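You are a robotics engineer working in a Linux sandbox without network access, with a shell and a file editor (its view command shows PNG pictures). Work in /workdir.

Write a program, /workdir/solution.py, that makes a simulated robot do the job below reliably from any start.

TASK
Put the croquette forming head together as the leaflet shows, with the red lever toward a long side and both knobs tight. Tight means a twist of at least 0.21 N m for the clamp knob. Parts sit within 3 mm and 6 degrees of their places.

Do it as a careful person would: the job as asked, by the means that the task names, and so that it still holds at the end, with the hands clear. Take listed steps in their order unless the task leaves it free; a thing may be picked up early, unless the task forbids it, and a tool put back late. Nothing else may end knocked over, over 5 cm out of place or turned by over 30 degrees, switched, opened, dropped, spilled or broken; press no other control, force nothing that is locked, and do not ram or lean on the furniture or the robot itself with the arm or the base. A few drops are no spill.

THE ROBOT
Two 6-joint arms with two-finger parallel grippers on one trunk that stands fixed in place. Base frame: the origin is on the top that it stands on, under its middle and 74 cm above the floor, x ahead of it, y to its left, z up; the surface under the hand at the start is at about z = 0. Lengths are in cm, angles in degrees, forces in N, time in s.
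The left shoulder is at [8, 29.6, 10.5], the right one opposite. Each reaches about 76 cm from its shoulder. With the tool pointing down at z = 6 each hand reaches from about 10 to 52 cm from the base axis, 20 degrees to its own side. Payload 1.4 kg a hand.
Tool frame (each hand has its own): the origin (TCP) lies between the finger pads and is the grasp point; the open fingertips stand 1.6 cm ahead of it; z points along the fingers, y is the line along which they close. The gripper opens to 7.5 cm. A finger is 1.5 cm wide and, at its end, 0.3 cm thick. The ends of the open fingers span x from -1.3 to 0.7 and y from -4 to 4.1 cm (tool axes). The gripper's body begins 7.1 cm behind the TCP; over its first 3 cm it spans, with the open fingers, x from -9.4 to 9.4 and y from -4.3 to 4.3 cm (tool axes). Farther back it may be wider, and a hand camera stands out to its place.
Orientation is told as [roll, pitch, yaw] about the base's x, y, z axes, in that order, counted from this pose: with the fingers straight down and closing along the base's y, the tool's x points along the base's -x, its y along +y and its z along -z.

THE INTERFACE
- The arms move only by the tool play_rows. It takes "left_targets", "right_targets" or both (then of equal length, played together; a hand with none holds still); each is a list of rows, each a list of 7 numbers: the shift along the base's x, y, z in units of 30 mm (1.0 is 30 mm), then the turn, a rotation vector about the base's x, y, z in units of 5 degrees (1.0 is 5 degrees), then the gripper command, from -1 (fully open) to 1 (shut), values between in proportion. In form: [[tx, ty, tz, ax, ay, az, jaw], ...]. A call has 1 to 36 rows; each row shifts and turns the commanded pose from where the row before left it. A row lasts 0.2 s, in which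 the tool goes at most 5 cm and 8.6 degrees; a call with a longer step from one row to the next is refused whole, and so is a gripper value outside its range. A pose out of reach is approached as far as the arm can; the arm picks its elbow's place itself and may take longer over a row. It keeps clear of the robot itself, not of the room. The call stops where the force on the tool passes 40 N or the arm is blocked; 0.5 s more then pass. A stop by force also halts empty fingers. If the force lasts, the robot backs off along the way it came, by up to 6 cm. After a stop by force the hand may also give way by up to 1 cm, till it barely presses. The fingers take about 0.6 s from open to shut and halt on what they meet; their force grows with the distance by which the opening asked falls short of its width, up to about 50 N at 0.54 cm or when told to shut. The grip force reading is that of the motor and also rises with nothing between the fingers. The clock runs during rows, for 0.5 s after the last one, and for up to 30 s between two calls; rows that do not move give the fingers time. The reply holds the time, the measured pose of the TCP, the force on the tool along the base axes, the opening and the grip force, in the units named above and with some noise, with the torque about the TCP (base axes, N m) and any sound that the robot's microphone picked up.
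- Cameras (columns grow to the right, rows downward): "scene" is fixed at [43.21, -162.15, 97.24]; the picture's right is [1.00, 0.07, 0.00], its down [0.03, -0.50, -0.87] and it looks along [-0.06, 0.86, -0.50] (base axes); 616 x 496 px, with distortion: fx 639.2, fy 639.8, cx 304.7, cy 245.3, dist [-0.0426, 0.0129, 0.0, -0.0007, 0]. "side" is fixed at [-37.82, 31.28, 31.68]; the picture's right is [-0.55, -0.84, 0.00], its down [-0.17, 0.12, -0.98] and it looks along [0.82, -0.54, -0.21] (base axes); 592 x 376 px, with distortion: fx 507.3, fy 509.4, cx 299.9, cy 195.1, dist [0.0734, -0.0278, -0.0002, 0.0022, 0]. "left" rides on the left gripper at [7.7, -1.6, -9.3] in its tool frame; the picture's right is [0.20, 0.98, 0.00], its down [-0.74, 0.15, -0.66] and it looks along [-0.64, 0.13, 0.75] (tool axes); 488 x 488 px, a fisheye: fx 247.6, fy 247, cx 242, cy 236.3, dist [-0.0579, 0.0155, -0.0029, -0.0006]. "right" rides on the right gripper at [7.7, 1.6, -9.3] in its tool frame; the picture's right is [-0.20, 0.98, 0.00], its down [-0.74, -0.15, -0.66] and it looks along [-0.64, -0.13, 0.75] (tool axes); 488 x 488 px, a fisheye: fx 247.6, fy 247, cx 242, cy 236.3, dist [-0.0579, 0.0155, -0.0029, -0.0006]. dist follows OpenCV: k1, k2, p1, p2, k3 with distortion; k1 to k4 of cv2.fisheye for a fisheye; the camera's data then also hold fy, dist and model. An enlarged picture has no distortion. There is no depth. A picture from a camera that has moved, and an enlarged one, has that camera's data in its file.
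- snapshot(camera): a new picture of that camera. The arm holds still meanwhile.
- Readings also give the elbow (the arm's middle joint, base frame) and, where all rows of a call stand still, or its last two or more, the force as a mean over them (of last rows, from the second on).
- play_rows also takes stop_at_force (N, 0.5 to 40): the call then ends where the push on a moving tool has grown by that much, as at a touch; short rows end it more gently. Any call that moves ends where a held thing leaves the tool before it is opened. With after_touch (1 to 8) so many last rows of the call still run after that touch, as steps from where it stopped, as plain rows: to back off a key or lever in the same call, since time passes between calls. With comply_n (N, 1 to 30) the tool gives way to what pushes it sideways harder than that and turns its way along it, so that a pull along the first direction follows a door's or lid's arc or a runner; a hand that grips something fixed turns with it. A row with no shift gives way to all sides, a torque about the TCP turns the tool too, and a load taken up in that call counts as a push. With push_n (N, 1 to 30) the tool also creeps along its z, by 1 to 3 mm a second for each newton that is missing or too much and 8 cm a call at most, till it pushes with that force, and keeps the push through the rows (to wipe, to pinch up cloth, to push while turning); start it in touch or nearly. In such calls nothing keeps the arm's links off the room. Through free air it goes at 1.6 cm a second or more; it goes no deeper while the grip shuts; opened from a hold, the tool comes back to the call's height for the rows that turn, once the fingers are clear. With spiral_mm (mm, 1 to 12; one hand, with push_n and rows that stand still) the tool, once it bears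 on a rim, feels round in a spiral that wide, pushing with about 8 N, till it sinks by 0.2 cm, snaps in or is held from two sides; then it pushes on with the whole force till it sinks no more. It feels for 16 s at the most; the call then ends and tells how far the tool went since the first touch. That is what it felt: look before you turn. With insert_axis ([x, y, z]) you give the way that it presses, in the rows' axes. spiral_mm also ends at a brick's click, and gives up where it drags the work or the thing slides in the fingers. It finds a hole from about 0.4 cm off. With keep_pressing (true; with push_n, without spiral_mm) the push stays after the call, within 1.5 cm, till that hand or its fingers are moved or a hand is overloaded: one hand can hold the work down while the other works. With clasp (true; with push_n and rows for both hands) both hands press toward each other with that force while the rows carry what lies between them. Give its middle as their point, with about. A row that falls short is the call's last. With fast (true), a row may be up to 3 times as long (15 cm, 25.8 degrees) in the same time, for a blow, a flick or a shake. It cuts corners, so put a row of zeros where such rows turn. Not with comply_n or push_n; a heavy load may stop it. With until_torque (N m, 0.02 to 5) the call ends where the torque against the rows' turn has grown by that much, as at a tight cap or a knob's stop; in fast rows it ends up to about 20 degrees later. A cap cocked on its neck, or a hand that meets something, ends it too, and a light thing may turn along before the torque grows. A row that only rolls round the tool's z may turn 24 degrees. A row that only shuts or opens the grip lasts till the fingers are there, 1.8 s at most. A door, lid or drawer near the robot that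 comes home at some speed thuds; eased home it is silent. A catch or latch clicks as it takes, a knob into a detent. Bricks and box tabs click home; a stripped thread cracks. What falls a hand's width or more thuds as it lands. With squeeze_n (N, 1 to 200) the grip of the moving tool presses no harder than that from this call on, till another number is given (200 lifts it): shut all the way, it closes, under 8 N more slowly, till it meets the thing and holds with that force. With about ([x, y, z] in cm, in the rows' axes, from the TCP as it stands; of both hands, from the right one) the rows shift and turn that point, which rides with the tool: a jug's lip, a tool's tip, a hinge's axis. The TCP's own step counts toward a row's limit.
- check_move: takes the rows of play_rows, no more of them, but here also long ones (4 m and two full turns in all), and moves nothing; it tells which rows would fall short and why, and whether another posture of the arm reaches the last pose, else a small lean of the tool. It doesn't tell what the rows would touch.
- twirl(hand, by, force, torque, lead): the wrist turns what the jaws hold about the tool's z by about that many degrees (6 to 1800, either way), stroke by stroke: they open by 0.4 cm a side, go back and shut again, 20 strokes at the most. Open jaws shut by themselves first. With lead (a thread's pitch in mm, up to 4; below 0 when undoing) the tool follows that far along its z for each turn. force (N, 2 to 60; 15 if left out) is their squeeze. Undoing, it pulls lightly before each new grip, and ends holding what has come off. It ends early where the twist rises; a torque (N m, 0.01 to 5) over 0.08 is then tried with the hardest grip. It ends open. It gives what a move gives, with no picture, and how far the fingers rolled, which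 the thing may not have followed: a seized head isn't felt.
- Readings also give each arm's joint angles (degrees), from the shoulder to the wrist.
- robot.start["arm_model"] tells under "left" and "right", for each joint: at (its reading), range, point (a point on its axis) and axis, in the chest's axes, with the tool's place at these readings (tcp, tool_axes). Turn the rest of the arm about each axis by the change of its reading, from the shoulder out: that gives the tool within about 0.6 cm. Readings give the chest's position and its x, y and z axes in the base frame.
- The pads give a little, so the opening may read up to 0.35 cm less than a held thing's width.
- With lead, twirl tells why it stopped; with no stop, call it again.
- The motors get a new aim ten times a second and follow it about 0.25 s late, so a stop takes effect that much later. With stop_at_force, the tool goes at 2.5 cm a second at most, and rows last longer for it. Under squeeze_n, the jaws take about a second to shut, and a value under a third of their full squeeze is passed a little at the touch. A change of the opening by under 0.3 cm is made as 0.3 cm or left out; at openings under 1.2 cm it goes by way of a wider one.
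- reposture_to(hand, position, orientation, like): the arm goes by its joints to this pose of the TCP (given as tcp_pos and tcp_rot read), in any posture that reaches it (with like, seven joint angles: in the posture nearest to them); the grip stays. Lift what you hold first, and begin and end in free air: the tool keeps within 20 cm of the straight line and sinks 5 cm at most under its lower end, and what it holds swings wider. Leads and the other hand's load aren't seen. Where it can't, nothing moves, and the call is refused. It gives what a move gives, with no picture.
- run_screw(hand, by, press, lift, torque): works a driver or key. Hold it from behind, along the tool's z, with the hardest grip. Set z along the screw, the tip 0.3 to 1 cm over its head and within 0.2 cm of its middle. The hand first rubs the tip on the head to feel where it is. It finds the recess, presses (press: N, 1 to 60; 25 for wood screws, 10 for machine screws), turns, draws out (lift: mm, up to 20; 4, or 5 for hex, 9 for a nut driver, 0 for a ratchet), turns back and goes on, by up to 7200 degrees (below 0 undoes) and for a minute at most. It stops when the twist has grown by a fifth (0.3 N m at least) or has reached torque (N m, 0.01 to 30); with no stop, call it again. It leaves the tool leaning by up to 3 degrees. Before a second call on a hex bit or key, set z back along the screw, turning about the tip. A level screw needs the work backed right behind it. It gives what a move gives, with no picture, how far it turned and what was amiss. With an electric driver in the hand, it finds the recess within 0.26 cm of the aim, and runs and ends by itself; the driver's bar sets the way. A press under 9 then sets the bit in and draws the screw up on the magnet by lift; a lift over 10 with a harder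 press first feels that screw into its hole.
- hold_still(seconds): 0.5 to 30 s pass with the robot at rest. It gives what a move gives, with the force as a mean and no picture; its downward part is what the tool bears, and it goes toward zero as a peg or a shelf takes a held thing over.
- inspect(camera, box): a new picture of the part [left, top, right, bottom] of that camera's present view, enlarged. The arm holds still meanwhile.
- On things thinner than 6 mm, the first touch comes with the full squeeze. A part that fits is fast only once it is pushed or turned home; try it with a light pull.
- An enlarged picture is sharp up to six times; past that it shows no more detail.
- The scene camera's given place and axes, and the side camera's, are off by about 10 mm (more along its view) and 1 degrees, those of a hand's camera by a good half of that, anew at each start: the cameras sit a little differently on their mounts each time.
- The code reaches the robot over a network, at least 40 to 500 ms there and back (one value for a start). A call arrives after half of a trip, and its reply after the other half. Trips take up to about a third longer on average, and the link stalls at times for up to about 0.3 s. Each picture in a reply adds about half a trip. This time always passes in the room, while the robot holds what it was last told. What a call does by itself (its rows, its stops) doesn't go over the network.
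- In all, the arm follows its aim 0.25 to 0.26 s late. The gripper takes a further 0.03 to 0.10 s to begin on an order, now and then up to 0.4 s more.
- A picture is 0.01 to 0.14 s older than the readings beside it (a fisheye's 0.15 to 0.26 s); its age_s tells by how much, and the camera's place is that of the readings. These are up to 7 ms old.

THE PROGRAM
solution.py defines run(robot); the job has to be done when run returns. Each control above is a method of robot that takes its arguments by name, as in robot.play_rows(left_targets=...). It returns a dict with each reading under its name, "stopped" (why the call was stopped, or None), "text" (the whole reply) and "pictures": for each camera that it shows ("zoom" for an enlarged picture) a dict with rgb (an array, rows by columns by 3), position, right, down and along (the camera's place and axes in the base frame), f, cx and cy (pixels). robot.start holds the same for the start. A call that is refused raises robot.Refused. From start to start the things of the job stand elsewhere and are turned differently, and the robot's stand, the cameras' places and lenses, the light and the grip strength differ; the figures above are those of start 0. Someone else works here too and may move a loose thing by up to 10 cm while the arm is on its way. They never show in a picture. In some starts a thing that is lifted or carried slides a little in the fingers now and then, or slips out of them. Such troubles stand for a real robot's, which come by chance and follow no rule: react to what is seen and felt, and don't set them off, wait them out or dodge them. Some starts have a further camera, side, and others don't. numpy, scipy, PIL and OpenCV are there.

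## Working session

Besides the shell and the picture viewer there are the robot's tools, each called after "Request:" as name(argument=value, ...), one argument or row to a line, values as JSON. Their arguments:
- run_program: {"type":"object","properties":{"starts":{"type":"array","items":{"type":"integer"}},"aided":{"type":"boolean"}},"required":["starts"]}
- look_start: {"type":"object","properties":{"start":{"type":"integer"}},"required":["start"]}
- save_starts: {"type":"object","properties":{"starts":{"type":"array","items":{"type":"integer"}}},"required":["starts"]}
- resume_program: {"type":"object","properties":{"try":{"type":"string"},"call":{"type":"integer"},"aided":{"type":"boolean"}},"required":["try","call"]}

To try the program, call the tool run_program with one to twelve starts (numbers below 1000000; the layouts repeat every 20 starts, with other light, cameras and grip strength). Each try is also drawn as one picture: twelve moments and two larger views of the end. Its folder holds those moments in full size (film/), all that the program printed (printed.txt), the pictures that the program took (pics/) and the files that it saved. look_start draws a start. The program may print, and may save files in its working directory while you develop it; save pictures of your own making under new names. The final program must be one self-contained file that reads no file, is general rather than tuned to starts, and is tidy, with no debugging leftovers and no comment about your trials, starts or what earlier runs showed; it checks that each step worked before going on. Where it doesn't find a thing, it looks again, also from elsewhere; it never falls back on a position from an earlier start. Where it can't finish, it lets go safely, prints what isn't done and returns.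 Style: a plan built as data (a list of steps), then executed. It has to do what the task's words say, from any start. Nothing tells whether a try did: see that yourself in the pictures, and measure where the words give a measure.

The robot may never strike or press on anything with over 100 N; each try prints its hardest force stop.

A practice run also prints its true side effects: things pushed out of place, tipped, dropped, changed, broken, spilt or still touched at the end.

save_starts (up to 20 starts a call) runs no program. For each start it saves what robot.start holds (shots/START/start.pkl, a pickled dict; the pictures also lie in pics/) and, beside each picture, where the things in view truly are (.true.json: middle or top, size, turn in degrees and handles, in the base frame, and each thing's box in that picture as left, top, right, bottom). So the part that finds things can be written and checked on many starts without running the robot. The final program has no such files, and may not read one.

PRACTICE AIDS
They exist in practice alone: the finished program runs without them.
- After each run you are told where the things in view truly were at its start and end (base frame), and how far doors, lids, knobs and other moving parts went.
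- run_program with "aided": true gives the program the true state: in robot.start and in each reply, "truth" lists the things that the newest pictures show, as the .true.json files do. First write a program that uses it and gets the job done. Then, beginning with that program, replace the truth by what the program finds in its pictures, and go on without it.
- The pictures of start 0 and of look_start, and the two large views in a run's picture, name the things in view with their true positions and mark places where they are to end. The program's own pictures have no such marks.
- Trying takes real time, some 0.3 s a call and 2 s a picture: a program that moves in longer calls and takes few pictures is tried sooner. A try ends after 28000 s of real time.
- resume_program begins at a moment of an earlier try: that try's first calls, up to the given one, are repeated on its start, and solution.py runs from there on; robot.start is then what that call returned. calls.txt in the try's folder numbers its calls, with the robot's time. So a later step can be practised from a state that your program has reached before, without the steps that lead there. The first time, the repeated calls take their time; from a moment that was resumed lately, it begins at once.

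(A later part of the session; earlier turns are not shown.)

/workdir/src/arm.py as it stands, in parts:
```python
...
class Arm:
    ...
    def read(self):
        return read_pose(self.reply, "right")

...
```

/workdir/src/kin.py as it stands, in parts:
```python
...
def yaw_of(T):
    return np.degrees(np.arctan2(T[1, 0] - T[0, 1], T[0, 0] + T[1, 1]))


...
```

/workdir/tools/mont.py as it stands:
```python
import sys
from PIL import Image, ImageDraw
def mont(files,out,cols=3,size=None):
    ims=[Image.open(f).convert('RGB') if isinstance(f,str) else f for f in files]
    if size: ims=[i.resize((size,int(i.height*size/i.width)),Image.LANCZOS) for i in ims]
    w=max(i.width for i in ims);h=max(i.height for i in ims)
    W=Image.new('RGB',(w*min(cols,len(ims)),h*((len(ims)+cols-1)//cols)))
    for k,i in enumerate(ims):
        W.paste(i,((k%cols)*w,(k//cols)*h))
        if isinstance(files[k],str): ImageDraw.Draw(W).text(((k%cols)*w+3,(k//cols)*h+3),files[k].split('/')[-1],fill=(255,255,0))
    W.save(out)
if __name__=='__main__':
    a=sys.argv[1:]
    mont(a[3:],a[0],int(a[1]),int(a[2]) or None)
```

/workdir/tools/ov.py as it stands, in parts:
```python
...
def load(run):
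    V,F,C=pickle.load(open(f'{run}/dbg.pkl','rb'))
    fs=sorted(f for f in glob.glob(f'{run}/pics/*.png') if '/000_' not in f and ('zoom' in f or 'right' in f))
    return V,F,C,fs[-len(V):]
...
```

```bash
cd /workdir && cat src/shapes.py src/grasp.py src/bench.py
```

```text
# ---------------------------------------------------------------- part models (cm)

def arc(cx, cy, r, a0=0.0, a1=360.0, step=0.1):
    n = max(4, int(abs(np.radians(a1 - a0)) * r / step), int(abs(a1 - a0) / 10))
    a = np.radians(np.linspace(a0, a1, n + 1))
    return np.c_[cx + r * np.cos(a), cy + r * np.sin(a)]


def resample(loop, step=0.1):
    """Evenly spaced points and unit tangents of a closed outline."""
    loop = np.vstack([loop, loop[:1]])
    seg = np.diff(loop, axis=0)
    length = np.hypot(*seg.T)
    keep = length > 1e-9
    first, seg, length = loop[:-1][keep], seg[keep], length[keep]
    ends = np.cumsum(length)
    n = max(24, int(ends[-1] / step))
    s = (np.arange(n) + 0.5) * ends[-1] / n
    i = np.searchsorted(ends, s)
    along = seg[i] / length[i, None]
    return first[i] + along * (s - ends[i] + length[i])[:, None], along


class Slab:
    """An outline with round holes, extruded from z0 to z1."""

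    CELL = 0.04

    def __init__(self, outline, holes, z0, z1):
        self.z0, self.z1, self.holes, self.depth = z0, z1, holes, None
        self.outline = outline
        self.middle = (outline.min(0) + outline.max(0)) / 2
        self.radius = np.hypot(*(outline - self.middle).T).max()

    def tiers(self):
        """Outlines, each with the height that the body has within it."""
        return [(self.z1, self.outline)]

    def inside(self, xy):
        """How deep points lie within the outline (negative outside)."""
        half = self.radius + 1.0
        if self.depth is None:
            n = int(2 * half / self.CELL) + 1
            mask = np.zeros((n, n), np.uint8)
            cells = lambda p: np.round((p - self.middle + half) / self.CELL * 16).astype(np.int32)
            cv2.fillPoly(mask, [cells(self.outline)], 1, shift=4)
            for hole in self.holes:
                cv2.fillPoly(mask, [cells(arc(*hole))], 0, shift=4)
            self.depth = (cv2.distanceTransform(mask, cv2.DIST_L2, 5) - 1.0
                          - cv2.distanceTransform(1 - mask, cv2.DIST_L2, 5)) * self.CELL
        ij = np.clip(((xy - self.middle + half) / self.CELL + 0.5).astype(int), 0, len(self.depth) - 1)
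        return self.depth[ij[..., 1], ij[..., 0]]

    def blocks(self, P, eye, grow):
        """Which sight lines from the points P to the eye pass through the slab."""
        d = eye - P
        dz = np.where(np.abs(d[:, 2]) < 1e-6, 1e-6, d[:, 2])
        ta, tb = (self.z0 - grow - P[:, 2]) / dz, (self.z1 + grow - P[:, 2]) / dz
        o, e = P[:, :2] - self.middle, d[:, :2]
        a, b = (e * e).sum(1) + 1e-9, (o * e).sum(1)
        disc = b * b - a * ((o * o).sum(1) - (self.radius + grow) ** 2)
        root = np.sqrt(np.maximum(disc, 0))
        t0 = np.maximum(np.maximum(np.minimum(ta, tb), (-b - root) / a), 0)
        t1 = np.minimum(np.minimum(np.maximum(ta, tb), (-b + root) / a), 1)
        hit = (disc > 0) & (t1 > t0)
        i = np.nonzero(hit)[0]
        if len(i):
            t = t0[i, None] + (t1 - t0)[i, None] * np.linspace(0, 1, 9)
            hit[i] = (self.inside(P[i, None, :2] + t[..., None] * e[i, None]) > -grow).any(1)
        return hit


class Solid:
    """The convex hull of some points."""

    def __init__(self, points):
        self.points, self.planes = points, ConvexHull(points).equations

    def tiers(self):
        z = self.points[:, 2]
        chords = np.linspace(self.points[:, None], self.points[None], 60).reshape(-1, 3)
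        levels = np.arange(z.min(), z.max() - 0.5, 1.0)
        return [(level + 1.0, cv2.convexHull(chords[chords[:, 2] >= level, :2].astype(np.float32))[:, 0]) for level in levels]

    def blocks(self, P, eye, grow):
        at_point = P @ self.planes[:, :3].T + self.planes[:, 3] - grow
        at_eye = self.planes[:, :3] @ eye + self.planes[:, 3] - grow
        t = at_point / (at_point - at_eye + 1e-9)
        enters = np.where(at_point > 0, np.where(at_eye > 0, 2, t), 0).max(1)
        return enters < np.where(at_eye > 0, t, 1).min(1)


class Shape:
    """A part as edges to look for in pictures and slabs that hide them."""

    def __init__(self):
        self.points, self.tangents = np.zeros((0, 3)), np.zeros((0, 3))
        self.posts, self.slabs = [], []

    def rim(self, loop, z):
        p, t = resample(loop)
        self.points = np.vstack([self.points, np.c_[p, np.full(len(p), z)]])
        self.tangents = np.vstack([self.tangents, np.c_[t, np.zeros(len(t))]])

    def line(self, corners, step=0.1):
        for a, b in zip(corners[:-1], corners[1:]):
            n = max(1, int(np.linalg.norm(b - a) / step))
            self.points = np.vstack([self.points, a + (b - a) * (np.arange(n)[:, None] + 0.5) / n])
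            self.tangents = np.vstack([self.tangents, np.tile(unit(b - a), (n, 1))])
        return self

    def slab(self, outline, holes, z0, z1, corners=()):
        self.slabs.append(Slab(outline, holes, z0, z1))
        for loop in [outline] + [arc(*h) for h in holes]:
            self.rim(loop, z0)
            self.rim(loop, z1)
        self.posts += [(x, y, 0.0, z0, z1) for x, y in corners]
        return self

    def post(self, x, y, r, z0, z1, bevel=0.0, bore=0.0, mouth=0.0, foot=True):
        """An upright cylinder with a bevelled top and, optionally, a countersunk bore."""
        self.slabs.append(Slab(arc(x, y, r), [(x, y, bore + mouth)] if bore else [], z0, z1 - bevel))
        self.posts.append((x, y, r, z0, z1 - bevel))
        self.rim(arc(x, y, r), z1 - bevel)
        if foot:
            self.rim(arc(x, y, r), z0)
        if bevel:
            self.slabs.append(Slab(arc(x, y, r - bevel / 2), [(x, y, bore + mouth)] if bore else [], z0, z1))
            self.rim(arc(x, y, r - bevel), z1)
        if bore:
            self.rim(arc(x, y, bore + mouth), z1)
        if mouth:
            self.rim(arc(x, y, bore), z1 - mouth)
        return self

    def edges(self, eye):
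        """Edge points and tangents, with the posts' outlines as seen from the eye."""
        P, T = [self.points], [self.tangents]
        for x, y, r, z0, z1 in self.posts:
            n = max(3, int((z1 - z0) / 0.1))
            z = z0 + (z1 - z0) * (np.arange(n) + 1.0) / (n + 1)
            reach = np.hypot(eye[0] - x, eye[1] - y)
            if reach < 1.5 * r:
                continue
            toward, spread = np.arctan2(eye[1] - y, eye[0] - x), np.arccos(r / reach)
            for a in (toward + spread, toward - spread)[:2 if r else 1]:
                P.append(np.c_[np.full(n, x + r * np.cos(a)), np.full(n, y + r * np.sin(a)), z])
                T.append(np.tile(UP, (n, 1)))
        return np.vstack(P), np.vstack(T)

    def blocks(self, P, eye, grow):
        hit = np.zeros(len(P), bool)
        for slab in self.slabs:
            hit |= slab.blocks(P, eye, grow)
        return hit


def polar(r, deg):
    return r * np.cos(np.radians(deg)), r * np.sin(np.radians(deg))


PLATE_TOP, STUD_X, STUD_TOP, PIN_TOP = 1.2, 7.84, 6.9, 2.31
PIN = np.array([4.695, 0.577, 0.0])
PEG = np.array([2.905, 1.112, 0.0])
JAW_TOP, RING_TOP, SLEEVE_TOP, BRIDGE_TOP, KNOB_TOP, NOZZLE_TOP, TUBE_TOP = 1.4, 0.6, 3.2, 1.0, 1.8, 3.4, 4.4
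SPIGOT, SHANK, LEVER = 0.9, 3.0, 8.6
JAW_TIP = np.array([0.152, 1.16])
SIXTHS = [about_z(60 * k) for k in range(6)]


def make_shapes():
    corners = [arc(x * 7.91, y * 4.905, 1.58, a, a + 90) for x, y, a in ((1, 1, 0), (-1, 1, 90), (-1, -1, 180), (1, -1, 270))]
    plate = Shape().slab(np.vstack(corners), [(0, 0, 1.56)], 0.08, PLATE_TOP)
    for R in SIXTHS:
        plate.post(*(R @ PIN)[:2], 0.295, PLATE_TOP, PIN_TOP, bevel=0.11)
    for x in (STUD_X, -STUD_X):
        plate.post(x, 0, 0.385, PLATE_TOP, STUD_TOP, bevel=0.06)

    sector = np.vstack([JAW_TIP, arc(0, 0, 5.802, -19.15, 39.2)])
    jaw = Shape().slab(sector, [(*PIN[:2], 0.375)], 0.02, JAW_TOP - 0.015, corners=sector[[0, 1, -1]])
    jaw.post(*PEG[:2], 0.6, JAW_TOP - 0.015, 3.0, bevel=0.15, foot=False)

    disc = np.vstack([arc(0, 0, 5.585, -77.5, 257.5), arc(0, -8.7, 1.21, 180, 360)])
    ring = Shape().slab(disc, [(0, 0, 1.495)] + [(*(R @ [2.891, 1.112, 0])[:2], 0.755) for R in SIXTHS], 0, RING_TOP)
    ring.post(0, -LEVER, 0.895, RING_TOP, 3.4, bevel=0.2)

    bar = np.vstack([arc(7.8, 0, 1.571, -81, 81), [[0.23, 2.768], [-0.23, 2.768]],
                     arc(-7.8, 0, 1.571, 99, 261), [[-0.23, -2.768], [0.23, -2.768]]])
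    bridge = Shape().slab(bar, [(0, 0, 1.576), (7.8, 0, 0.49), (-7.8, 0, 0.49)], 0.03, BRIDGE_TOP - 0.01)

    def on_board(x, up):
        return np.array([x, up * np.sin(np.radians(27.3)), up * np.cos(np.radians(27.3))])

    leaflet = Shape().line([on_board(-21, 29.6), on_board(-21, 0), on_board(21, 0), on_board(21, 29.6)], 0.4)
    for up in (9.6, 18.1, 26.5):
        leaflet.line([on_board(-20, up), on_board(20, up)], 1.0)
    for x in (-10, 0, 10):
        leaflet.line([on_board(x, 1), on_board(x, 26.5)], 1.0)
    leaflet.slabs.append(Solid(np.array([p for x in (-21, 21) for p in (on_board(x, 0), on_board(x, 29.6), (x, 19.3, 0))])))
    return {
        "leaflet": leaflet, "plate": plate, "jaw": jaw, "ring": ring, "bridge": bridge,
        "sleeve": Shape().post(0, 0, 0.89, 0.03, SLEEVE_TOP - 0.02, bore=0.45, mouth=0.1),
        "knob": Shape().post(0, 0, 1.472, 0.38, KNOB_TOP, bore=0.455).post(0, 0, 1.05, 0, 0.38),
        "nozzle": Shape().post(0, 0, 1.985, SPIGOT + 0.02, NOZZLE_TOP - 0.01, bore=0.855, mouth=0.145).post(0, 0, 1.49, 0.07, SPIGOT + 0.02),
        "tube": Shape().post(0, 0, 1.185, SHANK + 0.01, TUBE_TOP - 0.01, bore=0.505).post(0, 0, 0.8, 0.07, SHANK + 0.01),
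    }


SHAPES = make_shapes()

# Cross sections of a finger from its tip up: front z, x and outer y; back z, x and outer y; inner y.
FINGER = np.array([[1.6, 0.5, 0.28, 1.6, -0.53, 0.17, 0.0], [1.27, 0.52, 0.335, 1.0, -1.07, 0.27, -0.02],
                   [-1.16, 0.536, 0.76, -0.63, -2.61, 0.8, 0.05], [-3.2, 0.556, 1.6, -3.17, -4.86, 1.7, 0.21],
                   [-4.6, 0.6, 2.15, -4.1, -7.0, 2.2, 0.3], [-6.0, 0.6, 2.3, -4.6, -9.3, 2.3, 0.35]])
FINGER_TIP, FULL_OPENING = 1.6, 7.5


def box_corners(xs, ys, zs):
    return np.array([(x, y, z) for x in xs for y in ys for z in zs], float)


def finger_corners(opening):
    """Per finger and section: the front inner, front outer, back outer and back inner corner (tool frame)."""
    one = np.array([[(xf, yi, zf), (xf, yf, zf), (xb, yb, zb), (xb, yi, zb)] for zf, xf, yf, zb, xb, yb, yi in FINGER])
    one[..., 1] += opening / 2
    return one, one * [1, -1, 1]


def gripper_shape(opening):
    """The gripper as what it hides from the hand's camera."""
    shape = Shape()
    for finger in finger_corners(opening):
        shape.slabs += [Solid(finger[i:i + 2].reshape(-1, 3)) for i in range(len(FINGER) - 1)]
    shape.slabs.append(Solid(box_corners((-9.3, 1.4), (-6.3, 6.3), (-22, -6.0))))
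    return shape


def finger_outline(opening):
    """The edges of the open fingers that stand out against the table."""
    shape = Shape()
    for finger in finger_corners(opening):
        shape.line(np.vstack([finger[3::-1, 1], finger[0, 0], finger[:4, 3]]), 0.04)
    return shape


def patch(a, b, c, step=0.55):
    """Points that fill the parallelogram with the corner a and its neighbours b and c."""
    a, b, c = (np.asarray(v, float) for v in (a, b, c))
    s, t = (np.linspace(0, 1, 2 + int(np.linalg.norm(v - a) / step)) for v in (b, c))
    return (a + s[:, None, None] * (b - a) + t[:, None] * (c - a)).reshape(-1, 3)


@lru_cache(maxsize=None)
def hand_points(opening):
    """Points on those sides of the fingers, gripper, camera and wrist that could touch things (tool frame)."""
    points = []
    for finger in finger_corners(opening):
        for low, high in zip(finger[:-1], finger[1:]):
            for corners in np.linspace(low, high, 2 + int(np.abs(high - low).max() / 0.45)):
                for a, b in ((0, 1), (1, 2), (2, 3), (3, 0)):
                    points.append(np.linspace(corners[a], corners[b], 2 + int(np.abs(corners[a] - corners[b]).max() / 0.9)))
    half = max(4.4, opening / 2 + 2.6)
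    points.append(patch((-9.4, -half, -6.2), (1.4, -half, -6.2), (-9.4, half, -6.2), 0.8))
    points.append(patch((1.4, -half, -6.2), (1.4, -half, -9.0), (1.4, half, -6.2), 0.8))
    points.append(patch((6.8, -0.2, -8.6), (10.8, -0.2, -8.6), (6.8, 3.6, -8.6), 0.8))
    points.append(patch((10.8, -0.2, -8.6), (10.8, -0.2, -12.5), (10.8, 3.6, -8.6), 0.8))
    for z in (-13.0, -20.0):
        wrist = arc(-4.4, 0, 7.0, step=1.0)
        points.append(np.c_[wrist, np.full(len(wrist), z)])
    return np.vstack(points)


# ---------------------------------------------------------------- choosing grasps

# ways: where the fingertips go and how the hand is turned (part frame); twins: turns that leave the part alike;
# rise: how far above its grasp the hand is clear of the part.
Grip = namedtuple("Grip", "ways width twins rise")
ALL_ROUND = range(0, 360, 15)
GRIPS = {
    "jaw": Grip([((PEG[0], PEG[1], 1.6), yaw) for yaw in ALL_ROUND], 1.2, [0], 2.3),
    "ring": Grip([((*polar(3.47, a), 0.03), a + side) for a in range(-45, 226, 15) for side in (90, -90)], 4.2, [0], 1.6),
    "bridge": Grip([((0, 0, 0.12), 0)], 5.5, [0, 180], 1.8),
    "sleeve": Grip([((0, 0, 1.7), 0)], 1.8, ALL_ROUND, 2.4),
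    "knob": Grip([((0, 0, 0.5), 0)], 2.9, ALL_ROUND, 2.2),
    "nozzle": Grip([((0, 0, 1.8), 0)], 4.0, ALL_ROUND, 2.5),
    "tube": Grip([((0, 0, 3.2), 0)], 2.4, ALL_ROUND, 2.1),
}
GRIP_POINT = np.array([-0.1, 0.0, FINGER_TIP])
LEANS = (0, 7, 14, 20, 26, 32, 38, 43, 47, 51, -12, -24)
STEEPEST_FITTING = 26
PICK_GAP, RELEASE_GAP = 1.7, 0.8
Grasp = namedtuple("Grasp", "cost part hand target")


def hand_on(way, lean):
    """The tool's pose in the part's frame."""
    point, yaw = way
    return tool_pose(point + 0.45 * abs(np.sin(np.radians(lean))) * UP, yaw, lean) @ pose(p=-GRIP_POINT)


def awkwardness(arm, relief, T, opening, rise):
    """A cost for having the hand at T and up to rise above it; infinite where it cannot be."""
    q, above = arm.joints(T), arm.joints(raised(T, rise))
    if q is None or above is None:
        return np.inf
    margin = min(arm.chain.margin(q), arm.chain.margin(above))
    if margin < 1.5:
        return np.inf
    points = hand_points(round(opening, 1))
    points = apply(T, points) + (0.15 - 0.09 * (np.linalg.norm(points, axis=1) - 3.5).clip(0))[:, None] * UP
    if relief.clearance(points, 0.25) < 0:
        return np.inf
    tight = sum(cost for room, cost in ((0.5, 1.0), (1.0, 0.5), (1.75, 0.25)) if relief.clearance(points, room) < 0)
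    return tight + 0.08 * max(0, 12 - margin) + 0.3 * q[5] ** 2


def best_grasp(arm, bench, parts, targets, rise, steepest=90, avoid=()):
    """The easiest way to take one of the parts to one of the target poses, or None."""
    kind, best = parts[0].kind, Grasp(np.inf, None, None, None)
    grip = GRIPS[kind]
    reliefs = [bench.relief(part) for part in parts]
    there = reliefs[0] if len(parts) == 1 else bench.relief()
    for lean in LEANS:
        for way in grip.ways if 0.03 * abs(lean) < best.cost and abs(lean) <= steepest else ():
            hand = hand_on(way, lean)
            turned = [flat(0, 0, twin) @ hand for twin in grip.twins]
            picks = [(awkwardness(arm, relief, part.T @ G, min(FULL_OPENING, grip.width + PICK_GAP), grip.rise), part, G)
                     for part, relief in zip(parts, reliefs) for G in turned
                     if not any(np.allclose(part.T @ G, bad, atol=0.4) for bad in avoid)]
            cost, part, G = min(picks, key=lambda p: p[0], default=(np.inf, None, None))
            cost += 0.03 * abs(lean)
            if cost < best.cost:
                for target in targets:
                    for twin, put in zip(grip.twins, turned):
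                        total = cost + awkwardness(arm, there, target @ put, grip.width + RELEASE_GAP, rise)
                        if total < best.cost:
                            best = Grasp(total, part, G, target @ put @ inv(G))
    return best if best.part else None


# ---------------------------------------------------------------- what stands on the table

COUNTS = {"plate": 1, "ring": 1, "bridge": 1, "jaw": 6, "nozzle": 1, "knob": 2, "tube": 1, "sleeve": 2}
UNCALIBRATED = np.array([1.5, 1.5, 1.5, 0.08, 0.08, 0.1])
CALIBRATED = np.array([0.5, 0.5, 0.25, 0.012, 0.012, 0.05])
TALLEST_PART = 4.5


class Part:
    """A thing on the table; once it is fitted, seat is its place in the plate's frame."""

    def __init__(self, kind, T):
        self.kind, self.shape, self.T, self.seat = kind, SHAPES[kind], T, None

    def middle(self):
        return apply(self.T, middle_of(self.kind))

    def points(self):
        return apply(self.T, self.shape.points)


def laid_flat(kind, T):
    middle = apply(T, middle_of(kind))
    return flat(middle[0], middle[1], yaw_of(T)) @ pose(p=-middle_of(kind))


class Bench:
    """The map of the table."""

    def __init__(self, base):
        stands = Shape().post(0, 0, 5.0, 0, 4.5).post(0, 0, 3.2, 0, 45)
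        for y in (base[1], -base[1]):
            stands.post(base[0], y, 5.2, 0, 22).slab(box_corners((0.5, 9), (y - 10, y + 10), (0,))[[0, 1, 3, 2], :2], [], 0, 0.6)
        self.fixtures, self.parts, self.used = [(stands, np.eye(4))], [], []

    @property
    def plate(self):
        return self.of("plate")[0]

    def of(self, kind):
        return [p for p in self.parts if p.kind == kind]

    def loose(self, kind):
        return [p for p in self.of(kind) if p.seat is None]

    def missing(self):
        return [kind for kind, count in COUNTS.items() if len(self.of(kind)) < count]

    def bodies(self, *without):
        return self.fixtures + [(p.shape, p.T) for p in self.parts if p not in without]

    def relief(self, *without, floor=0.0):
        return Relief(self.bodies(*without), floor)

    def put_plate(self, T):
        for part in self.parts:
            if part.seat is not None:
                part.T = laid_flat("plate", T) @ part.seat

    def add(self, kind, T):
        part = Part(kind, T)
        part.seat = np.eye(4) if kind == "plate" else None
        self.parts.append(part)
        self.used.append(part.points()[::10, :2])
        return part

    def support(self, views, kind, T):
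        """How well the pictures agree that such a part stands at T, and its pose in the best of them."""
        votes, bodies = [], self.bodies()
        for view in views:
            distance = np.linalg.norm(apply(T, middle_of(kind)) - view.T[:3, 3])
            if distance < 42:
                fit = fit_part(view, kind, T, others=bodies)
                votes.append((min(1.0, (25 / distance) ** 2) * min(1.0, fit.count / enough_edges(kind)) ** 2, fit))
        if not votes:
            return 0.0, T
        best = max(votes, key=lambda v: v[0] * v[1].share)[1]
        return sum(w * fit.share for w, fit in votes) / (sum(w for w, _ in votes) + 0.12), laid_flat(kind, best.X)

    def detect(self, views):
        """Add those of the missing parts that the pictures show."""
        overheads = [Overhead(view) for view in views]
        for kind in self.missing():
            relief, candidates = self.relief(), []
            guesses = [m for overhead in overheads for m in overhead.matches(kind, COUNTS[kind] + 4)]
            for _, T in sorted(guesses, key=lambda m: -m[0]):
                if is_free(relief, kind, T) and not any(same_place(kind, T, U) for _, U in candidates):
                    candidates.append(self.support(views, kind, T))
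            for support, T in sorted(candidates, key=lambda c: -c[0]):
                if support > LEAST_SUPPORT and kind in self.missing() and is_free(self.relief(), kind, T):
                    self.add(kind, T)


LEAST_SUPPORT = 0.5


def enough_edges(kind):
    return min(450, 0.3 * len(SHAPES[kind].points))


def is_free(relief, kind, T):
    """Whether next to nothing else stands where the part would."""
    inner = middle_of(kind) + 0.8 * (SHAPES[kind].points[::8] - middle_of(kind))
    return np.mean(relief.under(apply(T, inner), 0.0) > 0.1) < 0.1


def same_place(kind, A, B):
    near = np.linalg.norm(apply(A, middle_of(kind)) - apply(B, middle_of(kind))) < 0.8
    return near and (kind not in PERIODS or abs(wrap(yaw_of(A) - yaw_of(B), PERIODS[kind])) < 10)
```

```bash
cd /workdir && cat src/debug.py src/main_dev.py src/exp8.py build.sh tools/tl.sh tools/ov.py; ls runs runs/015_start0 | head -60
```

```text
# ================= development layer (not part of the final program)
import pickle as _pk, time as _time, traceback as _tb, os as _os
np.set_printoptions(precision=2, suppress=True, linewidth=220)
_LOG = open('log.txt', 'w'); _T0 = _time.time(); _VIEWS = []; _FITS = []; _DEG = np.array([1, 1, 1, 57.3, 57.3, 57.3]); _ST = {'n': 0, 'job': None}
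def note(*a):
    print('%4d %4.0f' % (_ST['n'], _time.time() - _T0), *a, file=_LOG, flush=True)
class _Robot:
    def __init__(s, r): s.r = r; s.start = r.start; s.Refused = r.Refused; s.calls = []
    def __getattr__(s, n):
        def f(**k):
            r = getattr(s.r, n)(**k); _ST['n'] += 1
            s.calls.append((n, {a: b for a, b in k.items() if 'targets' not in a}, {a: b for a, b in r.items() if a not in ('pictures', 'text')}))
            if 'sound' in r.get('text', '').lower() or 'hear' in r.get('text', '').lower(): note('TEXT', [l for l in r['text'].split('\n') if 'sound' in l.lower() or 'hear' in l.lower()])
            if r.get('stopped'): note('STOPPED', r['stopped'])
            return r
        return f
_look = Arm.look
def _look2(s, box=None):
    v = _look(s, box); v.id = len(_VIEWS)
    _VIEWS.append({k: x for k, x in v.__dict__.items() if k not in ('rgb', 'image', 'fields', 'hidden')} | {'n': _ST['n'], 'mount': s.mount}); return v
Arm.look = _look2
_NAME = {id(s): k for k, s in SHAPES.items()}
_fit_edges = fit_edges
def fit_edges(view, bodies, X, spread, others=(), reach=10, prior=None):
    f = _fit_edges(view, bodies, X, spread, others, reach, prior)
    if _ST.get('rec') and hasattr(view, 'id'):
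        nm = lambda B: [(_NAME.get(id(s)), b) for s, b in B if id(s) in _NAME]
        _FITS.append((view.id, nm(bodies), f.X, nm(others), f.share, X if prior is None else prior, spread))
        note('   fit v%d %s share %.2f n %d' % (view.id, _NAME.get(id(bodies[0][0])), f.share, f.count), gap(X if prior is None else prior, f.X) * _DEG)
    return f
def _wrap(cls, name, after=None, before=None):
    old = getattr(cls, name)
    def f(s, *a, **k):
        if before: before(s, *a, **k)
        r = old(s, *a, **k)
        if after: after(s, r, *a, **k)
        return r
    setattr(cls, name, f)
def _base(A, B): return np.r_[B[:3, 3] - A[:3, 3], np.degrees(turn_of(B[:3, :3] @ A[:3, :3].T))]
_F = lambda arm: np.array(arm.reply.get('right_force'))
def _quiet(cls, name):
    old = getattr(cls, name)
    def f(*a, **k):
        was = _ST.get('rec'); _ST['rec'] = False
        try: return old(*a, **k)
        finally: _ST['rec'] = was
    setattr(cls, name, f)
_quiet(Bench, 'detect')
_wrap(Arm, 'settle', lambda s, r, T, *a: note('   settle', _base(T, s.tool()), _F(s)))
_wrap(Arm, 'calibrate', lambda s, r, S, F, P: note('calibrate', len(S), len(F), np.degrees(s.offsets), gap(s.given_mount, s.mount) * _DEG, 'rms', np.array([gap(s.chain.forward(q + s.offsets) @ s.mount, r @ inv(f.X)) for q, f in S]).std(0) * _DEG))
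_wrap(Job, 'lower', lambda s, r, T: note('   lower', _base(T, s.arm.tool()), _F(s.arm)))
_wrap(Job, 'pick', lambda s, r, g: note('  picked w %.2f' % s.arm.opening(), 'hold vs plan', gap(inv(g.hand), s.hold) * _DEG), lambda s, g: note('  pick', g.part.kind, 'cost %.1f' % g.cost, 'az/r', np.array(s.arm.polar(g.part.middle())), 'q', np.degrees(s.arm.joints(g.part.T @ g.hand)).round(), 'lean %.0f' % tilt_of(g.hand)))
_wrap(Job, 'sink', lambda s, r, T, level: note('  sink to %.2f' % level, 'BLOCKED' * int(r > max(level, 0) + .35), gap(T, s.arm.tool() @ s.hold) * _DEG, _F(s.arm)))
_wrap(Job, 'search', lambda s, r, p: note('SEARCHED', s.bench.missing(), [(q.kind, q.middle()[:2]) for q in s.bench.parts[-1:]]), lambda s, p: note('SEARCH', p))
_step_miss = step_miss
def step_miss(kind, miss):
    r = _step_miss(kind, miss); note('  MISS %.3f' % r, miss * _DEG); return r
def _state(job):
    a, b = job.arm, job.bench
    return dict(offsets=a.offsets, mount=a.mount, given=a.given_mount, aim=a.aim, asked=a.asked, parts=[(p.kind, p.T, p.seat) for p in b.parts], leaflet=b.fixtures[1][1], used=b.used, n=_ST['n'], start={k: x for k, x in _ST['start'].items() if k != 'pictures'} | {'pictures': {'right': _ST['start']['pictures']['right']}})
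def _save(job, k):
    _pk.dump(_state(job), open('state%d.pkl' % k, 'wb'))
def _restore(robot, fn):
    d = _pk.load(open(fn, 'rb')); now = robot.start; robot.start = _ST['start'] = d['start']; job = Job(robot); a, b = job.arm, job.bench
    a.offsets, a.mount, a.aim, a.asked = d['offsets'], d['mount'], d['aim'], d['asked']
    for kind, T, seat in d['parts']: b.add(kind, T).seat = seat
    b.fixtures.append((SHAPES['leaflet'], d['leaflet'])); b.used = d['used']; _ST['n'] = d['n']
    a.reply = robot.hold_still(seconds=0.5)
    return job
def _finish(robot):
    _pk.dump((_VIEWS, _FITS, robot.calls), open('dbg.pkl', 'wb'))
RESUME = None
def run(robot):
    robot = _Robot(robot); _ST['start'] = robot.start; done = 0
    try:
        if RESUME: job = _restore(robot, RESUME[0]); done = RESUME[1]
        else:
            job = Job(robot); job.survey()
            for p in job.bench.parts: note('part', p.kind, p.middle()[:2], round(yaw_of(p.T)))
        _ST['rec'] = True
        for k, step in list(enumerate(PLAN))[done:UPTO]:
            _save(job, k); note('STEP', k, step.name)
            job.fit(step); done = k + 1
        _save(job, done)
    except Exception as e:
        note('FAILED', repr(e), _tb.format_exc()[-600:]); print('FAILED', repr(e))
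    print('done', done, 'calls', _ST['n'], 'time', round(_time.time() - _T0))
    _finish(robot)
UPTO = 10

def _range(self, step, target, hand):
    relief = self.bench.relief(*[self.held] * bool(self.held))
    ok = lambda a: np.isfinite(awkwardness(self.arm, relief, target @ flat(0, 0, a) @ hand, 3.7, step.depth + 1.2))
    hi = lo = 0
    while hi < 90 and ok(hi + 10): hi += 10
    while lo > -90 and ok(lo - 10): lo -= 10
    return hi, lo
def wind_back(self, step, seat):
    hi, lo = _range(self, step, self.bench.plate.T @ seat, inv(self.hold)); self.stroke = hi - lo; note('range', hi, lo)
    return seat @ flat(0, 0, hi)
def screw(self, step, target):
    arm = self.arm; hand = inv(self.hold); S = self.stroke; part = self.held
    def st(tag, a, z):
        r = arm.reply; note('  ', tag, 'want', a, round(z, 2), 'at', gap(target @ flat(0, 0, a), arm.tool() @ inv(hand)) * _DEG, 'F', _F(arm), 'M', np.array(r['right_ft_torque']), 'w', arm.opening(), r['right_finger_force'])
    def swing(a0, a1, z0, z1, **k):
        n = 2 + int(abs(a1 - a0) / 10)
        arm.play(paced([target @ flat(0, 0, a, z) @ hand for a, z in zip(np.linspace(a0, a1, n), np.linspace(z0, z1, n))], 3) + [target @ flat(0, 0, a1, z1) @ hand], **k)
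    z = self.sink(target, step.depth - 0.7); st('touch', 0, z)
    swing(0, -S, z - .3, z - .4); st('stroke', -S, z)
    z = gap(target, arm.tool() @ self.hold)[2]
    swing(-S, -S, z - .3, z + .7); st('pull', -S, z + .7)
    swing(-S, -S, z + .7, z - .3); st('back', -S, z)
    for k in range(26):
        arm.grip(3.8); swing(-S, 0, z, z)
        view = self.look_at_seat(part); seat = self.sight_assembly(view, 'plate') @ flat(*(inv(self.bench.plate.T) @ target)[:2, 3].round(0) / 8 * STUD_X, 0, KNOB_LEVEL)
        f = seek(view, [(part.shape, np.eye(4))], raised(seat, z), [.05, .05, .3, .02, .02, .1], self.bench.bodies(part), span=.1, swing=0)
        g = gap(seat, f.X); note('KNOB', k, 'turned', (k + 1) * S, g * _DEG, 'plate', self.bench.plate.T[:2, 3], round(yaw_of(self.bench.plate.T), 1))
        if f.share > .4: z = max(g[2], 0)
        arm.grip(0.0, squeeze_n=SQ)
        swing(0, -S, z, z - .05); st('stroke', -S, z)
        if abs(arm.reply['right_ft_torque'][2]) > .3 and z < .1: break
    arm.grip(3.8, squeeze_n=200)
Job.wind_back, Job.screw = wind_back, screw
SQ = 12
UPTO = 11
#!/bin/bash
cd /workdir/src
cat kin.py shapes.py see.py find.py arm.py bench.py grasp.py plan.py job.py "$@" > ../solution.py
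python3 -m py_compile ../solution.py
python3 /workdir/tools/names.py
#!/bin/bash
# tail of a log without the traceback
f=$(ls -d /workdir/runs/$1*| head -1); sed '/FAILED/q' $f/log.txt | tail -${2:-15} | cut -c1-${3:-135} | sed 's/  */ /g'
# overlay: python3 tools/ov.py RUN v1 v2 ...
exec(open('/workdir/tools/dev.py').read())
def load(run):
    V,F,C=pickle.load(open(f'{run}/dbg.pkl','rb'))
    fs=sorted(f for f in glob.glob(f'{run}/pics/*.png') if '/000_' not in f and ('zoom' in f or 'right' in f))
    return V,F,C,fs[-len(V):]
def getview(V,fs,i):
    v=View(loadpic(fs[i]));v.__dict__.update(V[i]);v.hidden=[(gripper_shape(v.opening),inv(V[i]['mount']))];return v
if __name__=='__main__' and len(sys.argv)>2:
    run=glob.glob(f'/workdir/runs/{sys.argv[1]}*')[0];V,F,C,fs=load(run);ims=[]
    for a in sys.argv[2:]:
        i=int(a.rstrip('r'));v=getview(V,fs,i);B=lambda L:[(SHAPES[k],b) for k,b in L]
        ims.append(draw(v,[(B(f[1]),f[2],B(f[3])) for f in F if f[0]==i and f[1] and a[-1]!='r'],scale=1.5 if len(sys.argv)>3 else 2))
    mont(ims,'/tmp/a.png',min(len(ims),2 if len(ims)<5 else 3))
runs:
002_start0
003_start8
004_start1
005_start1
005_start18
005_start3
006_start10
006_start5
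006_start8
007_start0
008_start16
009_start16
010_start1
010_start18
010_start3
011_start2
011_start8
012_start0
012_start5
013_start0
013_start15
013_start3
013_start4
013_start5
013_start8
014_start0
014_start15
014_start4
014_start8
015_start0
015_start15
015_start17
015_start4

runs/015_start0:
calls.txt
dbg.pkl
film
film.png
log.txt
pics
printed.txt
solution.py
state0.pkl
state1.pkl
state2.pkl
state3.pkl
state4.pkl
state5.pkl
state6.pkl
```

```bash
cd /workdir && tools/tl.sh 015_start0 22; echo; tools/tl.sh 015_start15 14; echo; cat runs/015_start0/printed.txt | tail -20
```

```text
 170 588 MISS 0.142 [-0.13 -0.04 0.06 -0.06 0.26 0.1 ]
 171 595 settle [-0.03 -0.08 -0.07 -0.07 -0.05 0.02] [ 1. -0.1 0.6]
 172 597 fit v69 jaw share 0.76 n 301 [-0. -0. -0. -0.04 0. 0.06]
 172 597 fit v69 plate share 0.69 n 700 [-0.02 0.01 0.11 -0.22 0.07 0.05]
 172 597 MISS 0.056 [-0.06 0.01 -0.08 -0.07 0.09 -0.08]
 173 601 sink to 0.45 [-0.04 -0.03 0.65 -0.27 -0.01 -0.07] [ 0.1 -0.6 0.8]
 174 605 sink to -0.25 [-0.01 0.03 0.04 -0.27 -0.01 -0.07] [1.9 0.4 2.5]
 177 611 fit v70 plate share 0.72 n 700 [ 0.11 -0.03 0.13 -0.26 0.04 0.14]
 177 611 fit v70 jaw share 0.70 n 318 [ 0.02 0.01 0.04 -0.23 -0.3 0.05]
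 177 611 STEP 6 drive ring over the pegs
 177 611 pick ring cost 0.5 az/r [-10.87 48.56] q [-15. 56. 45. 71. 88. 7.] lean 7
 179 617 fit v71 ring share 0.75 n 700 [-0.03 0.26 -0.2 0.25 0.36 -0.28]
 180 622 settle [-0.12 0.11 -0.24 -0.01 0.27 0.07] [1.6 0. 1.3]
 181 624 fit v72 ring share 0.75 n 700 [ 0.13 -0.14 -0. 0.05 0.09 0.13]
 182 628 settle [ 0.03 -0.01 0.21 -0. -0.21 0.06] [ 0.4 -0.2 0.5]
 183 630 fit v73 ring share 0.75 n 700 [-0.03 0.02 -0.02 -0.04 -0. -0.08]
 184 633 lower [-0.06 -0. 0.07 0.07 0.32 0.13] [1.8 0.3 1.2]
 187 641 fit v74 ring share 0.78 n 700 [-0.01 -0.01 -0. 0.21 0.78 -1.03]
 187 641 picked w 4.18 hold vs plan [ 0. 0.02 -0.09 0.52 -0.34 0.87]
 189 659 fit v75 ring share 0.77 n 700 [ 0.02 -0. 0. -0.13 0.12 0.52]
 189 659 fit v75 plate share 0.08 n 215 [-1.12 0.76 0.28 -0.17 0.45 -0.98]
 189 659 FAILED Trouble('the base plate is not where it was') ast):

 198 708 fit v76 plate share 0.69 n 700 [ 0.05 0.01 0.08 -0.01 -0.06 0.04]
 198 708 fit v76 jaw share 0.67 n 323 [ 0.06 0.03 0.08 0.51 0.14 -1.33]
 198 708 STEP 6 drive ring over the pegs
 198 708 pick ring cost 0.7 az/r [-8.07 51.37] q [-12. 56. 46. 63. 90. 0.] lean 14
 200 713 fit v77 ring share 0.76 n 700 [ 0.12 0.41 -0.1 0.13 0.42 -0.47]
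 201 718 settle [-0.21 0.08 -0.3 0.2 0.7 -0.02] [ 1.6 -0.2 0.5]
 202 720 fit v78 ring share 0.75 n 700 [ 0.14 -0.1 -0.02 -0.01 0.09 0.1 ]
 203 725 settle [-0.04 0.05 -0.17 0.15 0.27 0.08] [ 2.9 -0.5 0.6]
 204 726 fit v79 ring share 0.75 n 700 [-0.05 0.08 0. -0.03 -0.11 0.03]
 206 729 lower [ 0.12 0.03 0.15 -0.14 -0.15 -0.07] [0.6 0.4 0.2]
 209 738 fit v80 ring share 0.76 n 700 [ 0.05 0.01 0.01 0.28 -0.09 1.05]
 209 738 picked w 4.20 hold vs plan [ 0.04 0.03 -0.17 -0.02 -0.11 -1.02]
 210 749 STOPPED stopped in row 12 (right hand): the held thing left the tool; the commanded pose is now the measured one
 210 749 FAILED Trouble('the arm stopped (stopped in row 12 (right hand): the held thing left the tool; the commanded pose is now the 

FAILED Trouble('the base plate is not where it was')
done 6 calls 189 time 659
```

View /workdir/runs/015_start0/film.png

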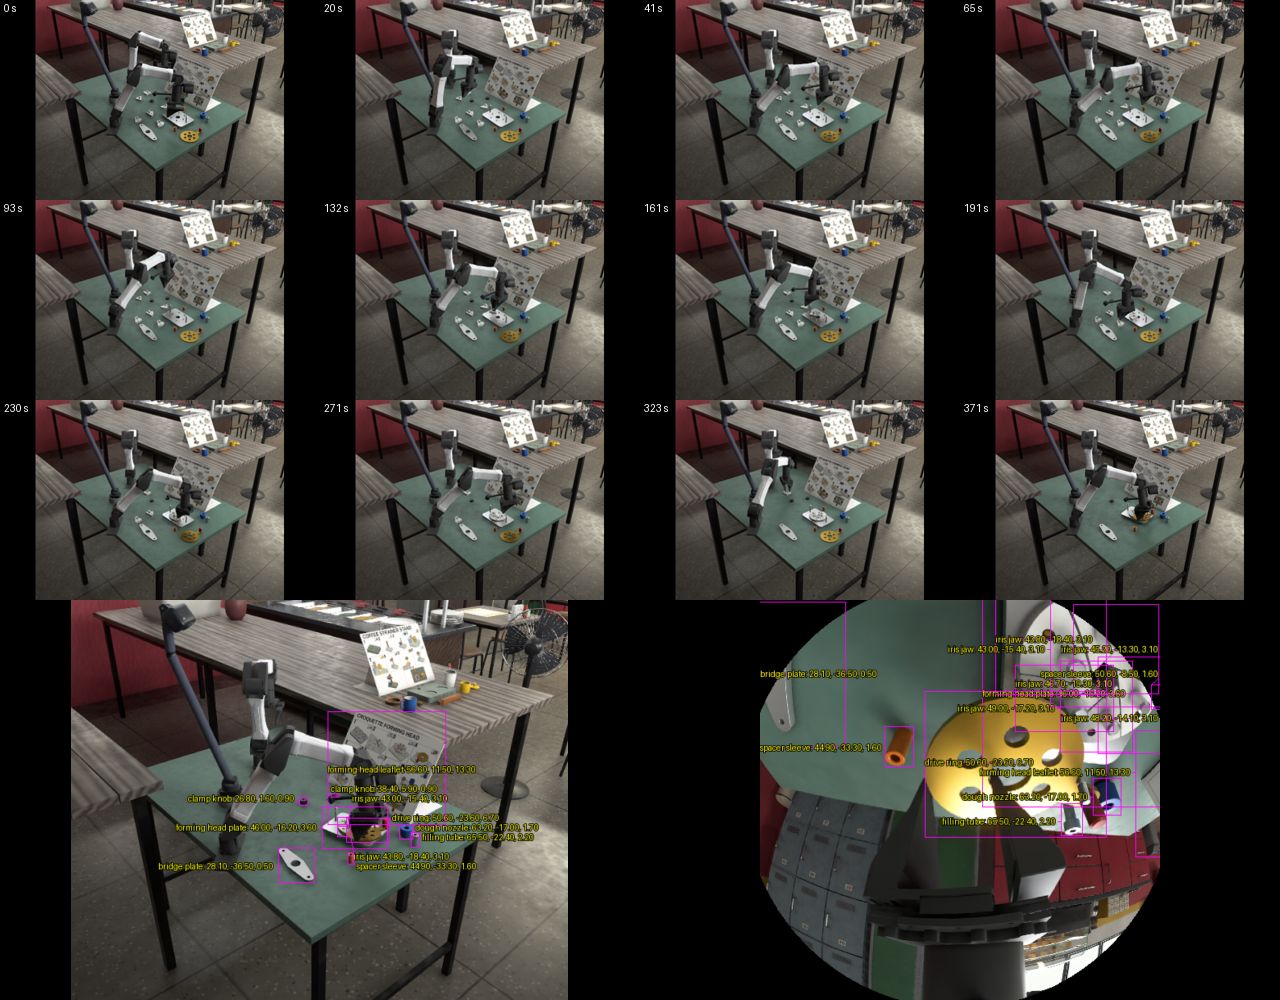

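```bash
cd /workdir && cat > /tmp/t.py <<'E'
exec(open('/workdir/tools/dev.py').read())
for run in ('015_start0','015_start15'):
    V,F,C=pickle.load(open(f'runs/{run}/dbg.pkl','rb'))
    for n,k,r in C[-7:]:
        print(n,k,{a:b for a,b in r.items() if a.startswith('right') and 'joint' not in a and 'elbow' not in a})
    d=pickle.load(open(f'runs/{run}/state6.pkl','rb'))
    for kind,T,seat in d['parts']:
        if kind in('plate','ring'): print(kind,T[:3,3],yaw_of(T))
E
python3 /tmp/t.py; tail -5 runs/015_start0/calls.txt | cut -c1-1500; cat src/kin.py | sed -n 1,151p
```

```text
inspect {'camera': 'right', 'box': [196, 90, 397, 291]} {}
play_rows {} {'right_tcp_pos': [52.34, -41.65, 1.78], 'right_tcp_rot': [2.0, -7.3, -22.4], 'right_force': [1.8, 0.3, 1.2], 'right_ft_torque': [-0.06, -0.01, -0.01], 'right_grip_width': 5.96, 'right_finger_force': 0.0}
play_rows {} {'right_tcp_pos': [52.34, -41.66, 1.78], 'right_tcp_rot': [2.0, -7.4, -22.4], 'right_force': [2.1, 0.0, 1.4], 'right_mean force': [0.9, 0.05, 0.85], 'right_ft_torque': [-0.07, 0.03, -0.03], 'right_grip_width': 4.22, 'right_finger_force': 50.2}
play_rows {} {'right_tcp_pos': [51.72, -41.63, 4.32], 'right_tcp_rot': [1.4, -5.9, -22.5], 'right_force': [-10.4, 2.3, -7.3], 'right_ft_torque': [-0.1, 0.01, -0.01], 'right_grip_width': 4.18, 'right_finger_force': 49.5}
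inspect {'camera': 'right', 'box': [192, 98, 403, 309]} {}
play_rows {} {'right_tcp_pos': [47.05, -27.41, 7.19], 'right_tcp_rot': [-4.8, -14.1, -23.4], 'right_force': [4.4, -8.0, -1.6], 'right_ft_torque': [-0.24, 0.01, -0.62], 'right_grip_width': 4.22, 'right_finger_force': 50.4}
inspect {'camera': 'right', 'box': [194, 86, 392, 283]} {}
plate [ 46.347 -20.295   0.   ] 132.97597356681626
ring [ 53.693 -39.16    0.   ] 128.16346611312264
inspect {'camera': 'right', 'box': [193, 84, 393, 284]} {}
play_rows {} {'right_tcp_pos': [55.72, -40.53, 2.04], 'right_tcp_rot': [0.0, -15.7, -12.6], 'right_force': [1.0, -0.4, 0.3], 'right_ft_torque': [0.0, 0.01, -0.02], 'right_grip_width': 5.95, 'right_finger_force': 0.0}
play_rows {} {'right_tcp_pos': [55.76, -40.53, 2.03], 'right_tcp_rot': [0.0, -15.8, -12.6], 'right_force': [0.6, 0.4, 0.2], 'right_ft_torque': [-0.01, 0.01, 0.0], 'right_grip_width': 5.95, 'right_finger_force': 0.1}
play_rows {} {'right_tcp_pos': [55.71, -40.54, 2.03], 'right_tcp_rot': [0.0, -15.8, -12.6], 'right_force': [-0.5, 1.1, 0.0], 'right_mean force': [-2.06, 0.64, 0.33], 'right_ft_torque': [-0.07, 0.05, 0.0], 'right_grip_width': 4.2, 'right_finger_force': 53.3}
play_rows {} {'right_tcp_pos': [54.36, -40.4, 3.89], 'right_tcp_rot': [-0.5, -12.6, -12.5], 'right_force': [1.4, 0.8, -4.9], 'right_ft_torque': [-0.12, 0.08, -0.01], 'right_grip_width': 4.2, 'right_finger_force': 53.0}
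inspect {'camera': 'right', 'box': [191, 91, 395, 295]} {}
play_rows {} {'right_tcp_pos': [43.09, -28.01, 9.92], 'right_tcp_rot': [-0.4, -16.2, -6.0], 'right_force': [2.3, -0.1, 0.0], 'right_ft_torque': [-0.08, -0.08, 0.01], 'right_grip_width': 0.0, 'right_finger_force': 39.8}
plate [ 43.08  -24.533   0.   ] 139.58699476688335
ring [ 56.87 -37.2    0.  ] 134.99430820132025
185 364.4 s play_rows
186 366.5 s play_rows
187 366.6 s inspect
188 370.5 s play_rows
189 370.6 s inspect
from collections import namedtuple
from functools import lru_cache

import cv2
import numpy as np
from scipy.optimize import least_squares
from scipy.spatial import ConvexHull
from scipy.spatial.transform import Rotation

UP = np.array([0.0, 0.0, 1.0])
DOWN_AXES = np.diag([-1.0, 1.0, -1.0])


def turn(vec):
    """Rotation matrix of a rotation vector (radians)."""
    x, y, z = vec
    a = (x * x + y * y + z * z) ** 0.5
    if a < 1e-12:
        return np.eye(3)
    k = np.array([[0, -z, y], [z, 0, -x], [-y, x, 0]]) / a
    return np.eye(3) + np.sin(a) * k + (1 - np.cos(a)) * k @ k


def turn_of(R):
    return Rotation.from_matrix(R).as_rotvec()


def about_z(deg):
    return turn([0, 0, np.radians(deg)])


def pose(R=None, p=(0, 0, 0)):
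    T = np.eye(4)
    if R is not None:
        T[:3, :3] = R
    T[:3, 3] = p
    return T


def flat(x, y, yaw=0.0, z=0.0):
    return pose(about_z(yaw), (x, y, z))


def inv(T):
    return pose(T[:3, :3].T, -T[:3, :3].T @ T[:3, 3])


def apply(T, P):
    return np.asarray(P, float) @ T[:3, :3].T + T[:3, 3]


def nudge(T, d):
    """T shifted by d[:3] and turned by d[3:] in its own frame."""
    return T @ pose(turn(d[3:]), d[:3])


def gap(A, B):
    """The d for which nudge(A, d) is B."""
    D = inv(A) @ B
    return np.r_[D[:3, 3], turn_of(D[:3, :3])]


def yaw_of(T):
    return np.degrees(np.arctan2(T[1, 0] - T[0, 1], T[0, 0] + T[1, 1]))


def wrap(deg, period=360.0):
    return (deg + period / 2) % period - period / 2


def unit(v):
    v = np.asarray(v, float)
    return v / (np.linalg.norm(v, axis=-1, keepdims=True) + 1e-12)


def nearest_rotation(M):
    u, _, vt = np.linalg.svd(M)
    return u @ vt


def cross(a, b):
    return np.array([a[1] * b[2] - a[2] * b[1], a[2] * b[0] - a[0] * b[2], a[0] * b[1] - a[1] * b[0]])


def angle_about(axis, a, b):
    """The turn about the axis that takes a toward b (radians)."""
    return np.arctan2(axis @ cross(a, b), a @ b - (a @ axis) * (b @ axis))


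def raised(T, dz):
    return pose(T[:3, :3], T[:3, 3] + dz * UP)


def tilt_of(T):
    return np.degrees(np.arccos(min(1.0, abs(T[2, 2]))))


def tool_pose(p, yaw, lean=0.0):
    """The tool pointing down, turned by yaw, its fingers then swung away from the camera by lean."""
    return pose(about_z(yaw) @ turn([0, -np.radians(lean), 0]) @ DOWN_AXES, p)


class Chain:
    """Forward and inverse kinematics of one arm, in the base frame."""

    JOINTS = [0, 1, 3, 4, 5, 6]

    def __init__(self, start, side):
        m = start["arm_model"][side]
        chest = np.array(start["chest position"])
        self.zero = np.radians(m["at"])[self.JOINTS]
        self.limits = np.radians(m["range"])[self.JOINTS]
        self.limits[2, 0] = np.radians(22)
        self.points = P = np.array(m["point"])[self.JOINTS] + chest
        self.axes = A = unit(np.array(m["axis"])[self.JOINTS])
        self.tool = pose(nearest_rotation(np.array(m["tool_axes"]).T), m["tcp"] + chest)
        self.wrist = P[5] + A[5] * ((P[4] - P[5]) @ A[5])
        self.base = np.r_[P[0, :2], 0.0]

    def forward(self, q):
        T = self.tool
        for point, axis, angle in zip(self.points[::-1], self.axes[::-1], (q - self.zero)[::-1]):
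            R = turn(axis * angle)
            T = pose(R, point - R @ point) @ T
        return T

    def inverse(self, T):
        """The elbow-up joint angles that reach T (limits not applied), or None."""
        P, A, d = self.points, self.axes, np.zeros(6)
        D = T @ inv(self.tool)
        wrist = apply(D, self.wrist) - P[0]
        d[0] = angle_about(A[0], self.wrist - P[0], wrist)
        back = turn(-d[0] * A[0])
        R = back @ D[:3, :3]
        pitch = angle_about(A[1], A[5], R @ A[5])
        pitched = turn(pitch * A[1])
        span = P[0] + back @ wrist + pitched @ (P[3] - self.wrist) - P[1]
        upper, fore, span = (v - A[1] * (v @ A[1]) for v in (P[2] - P[1], P[3] - P[2], span))
        bend = (span @ span - upper @ upper - fore @ fore) / (2 * np.sqrt((upper @ upper) * (fore @ fore)))
        if abs(bend) > 0.999:
            return None
        d[2] = np.arccos(bend) - angle_about(A[1], upper, fore)
        d[1] = angle_about(A[1], upper + turn(d[2] * A[1]) @ fore, span)
        d[3] = pitch - d[1] - d[2]
        d[4] = angle_about(A[4], A[5], pitched.T @ R @ A[5])
        d[5] = angle_about(A[5], A[4], (pitched @ turn(d[4] * A[4])).T @ R @ A[4])
        return wrap(self.zero + d, 2 * np.pi)

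    def margin(self, q):
        """Degrees to the nearest joint limit."""
        return np.degrees(np.minimum(q - self.limits[:, 0], self.limits[:, 1] - q).min())
```

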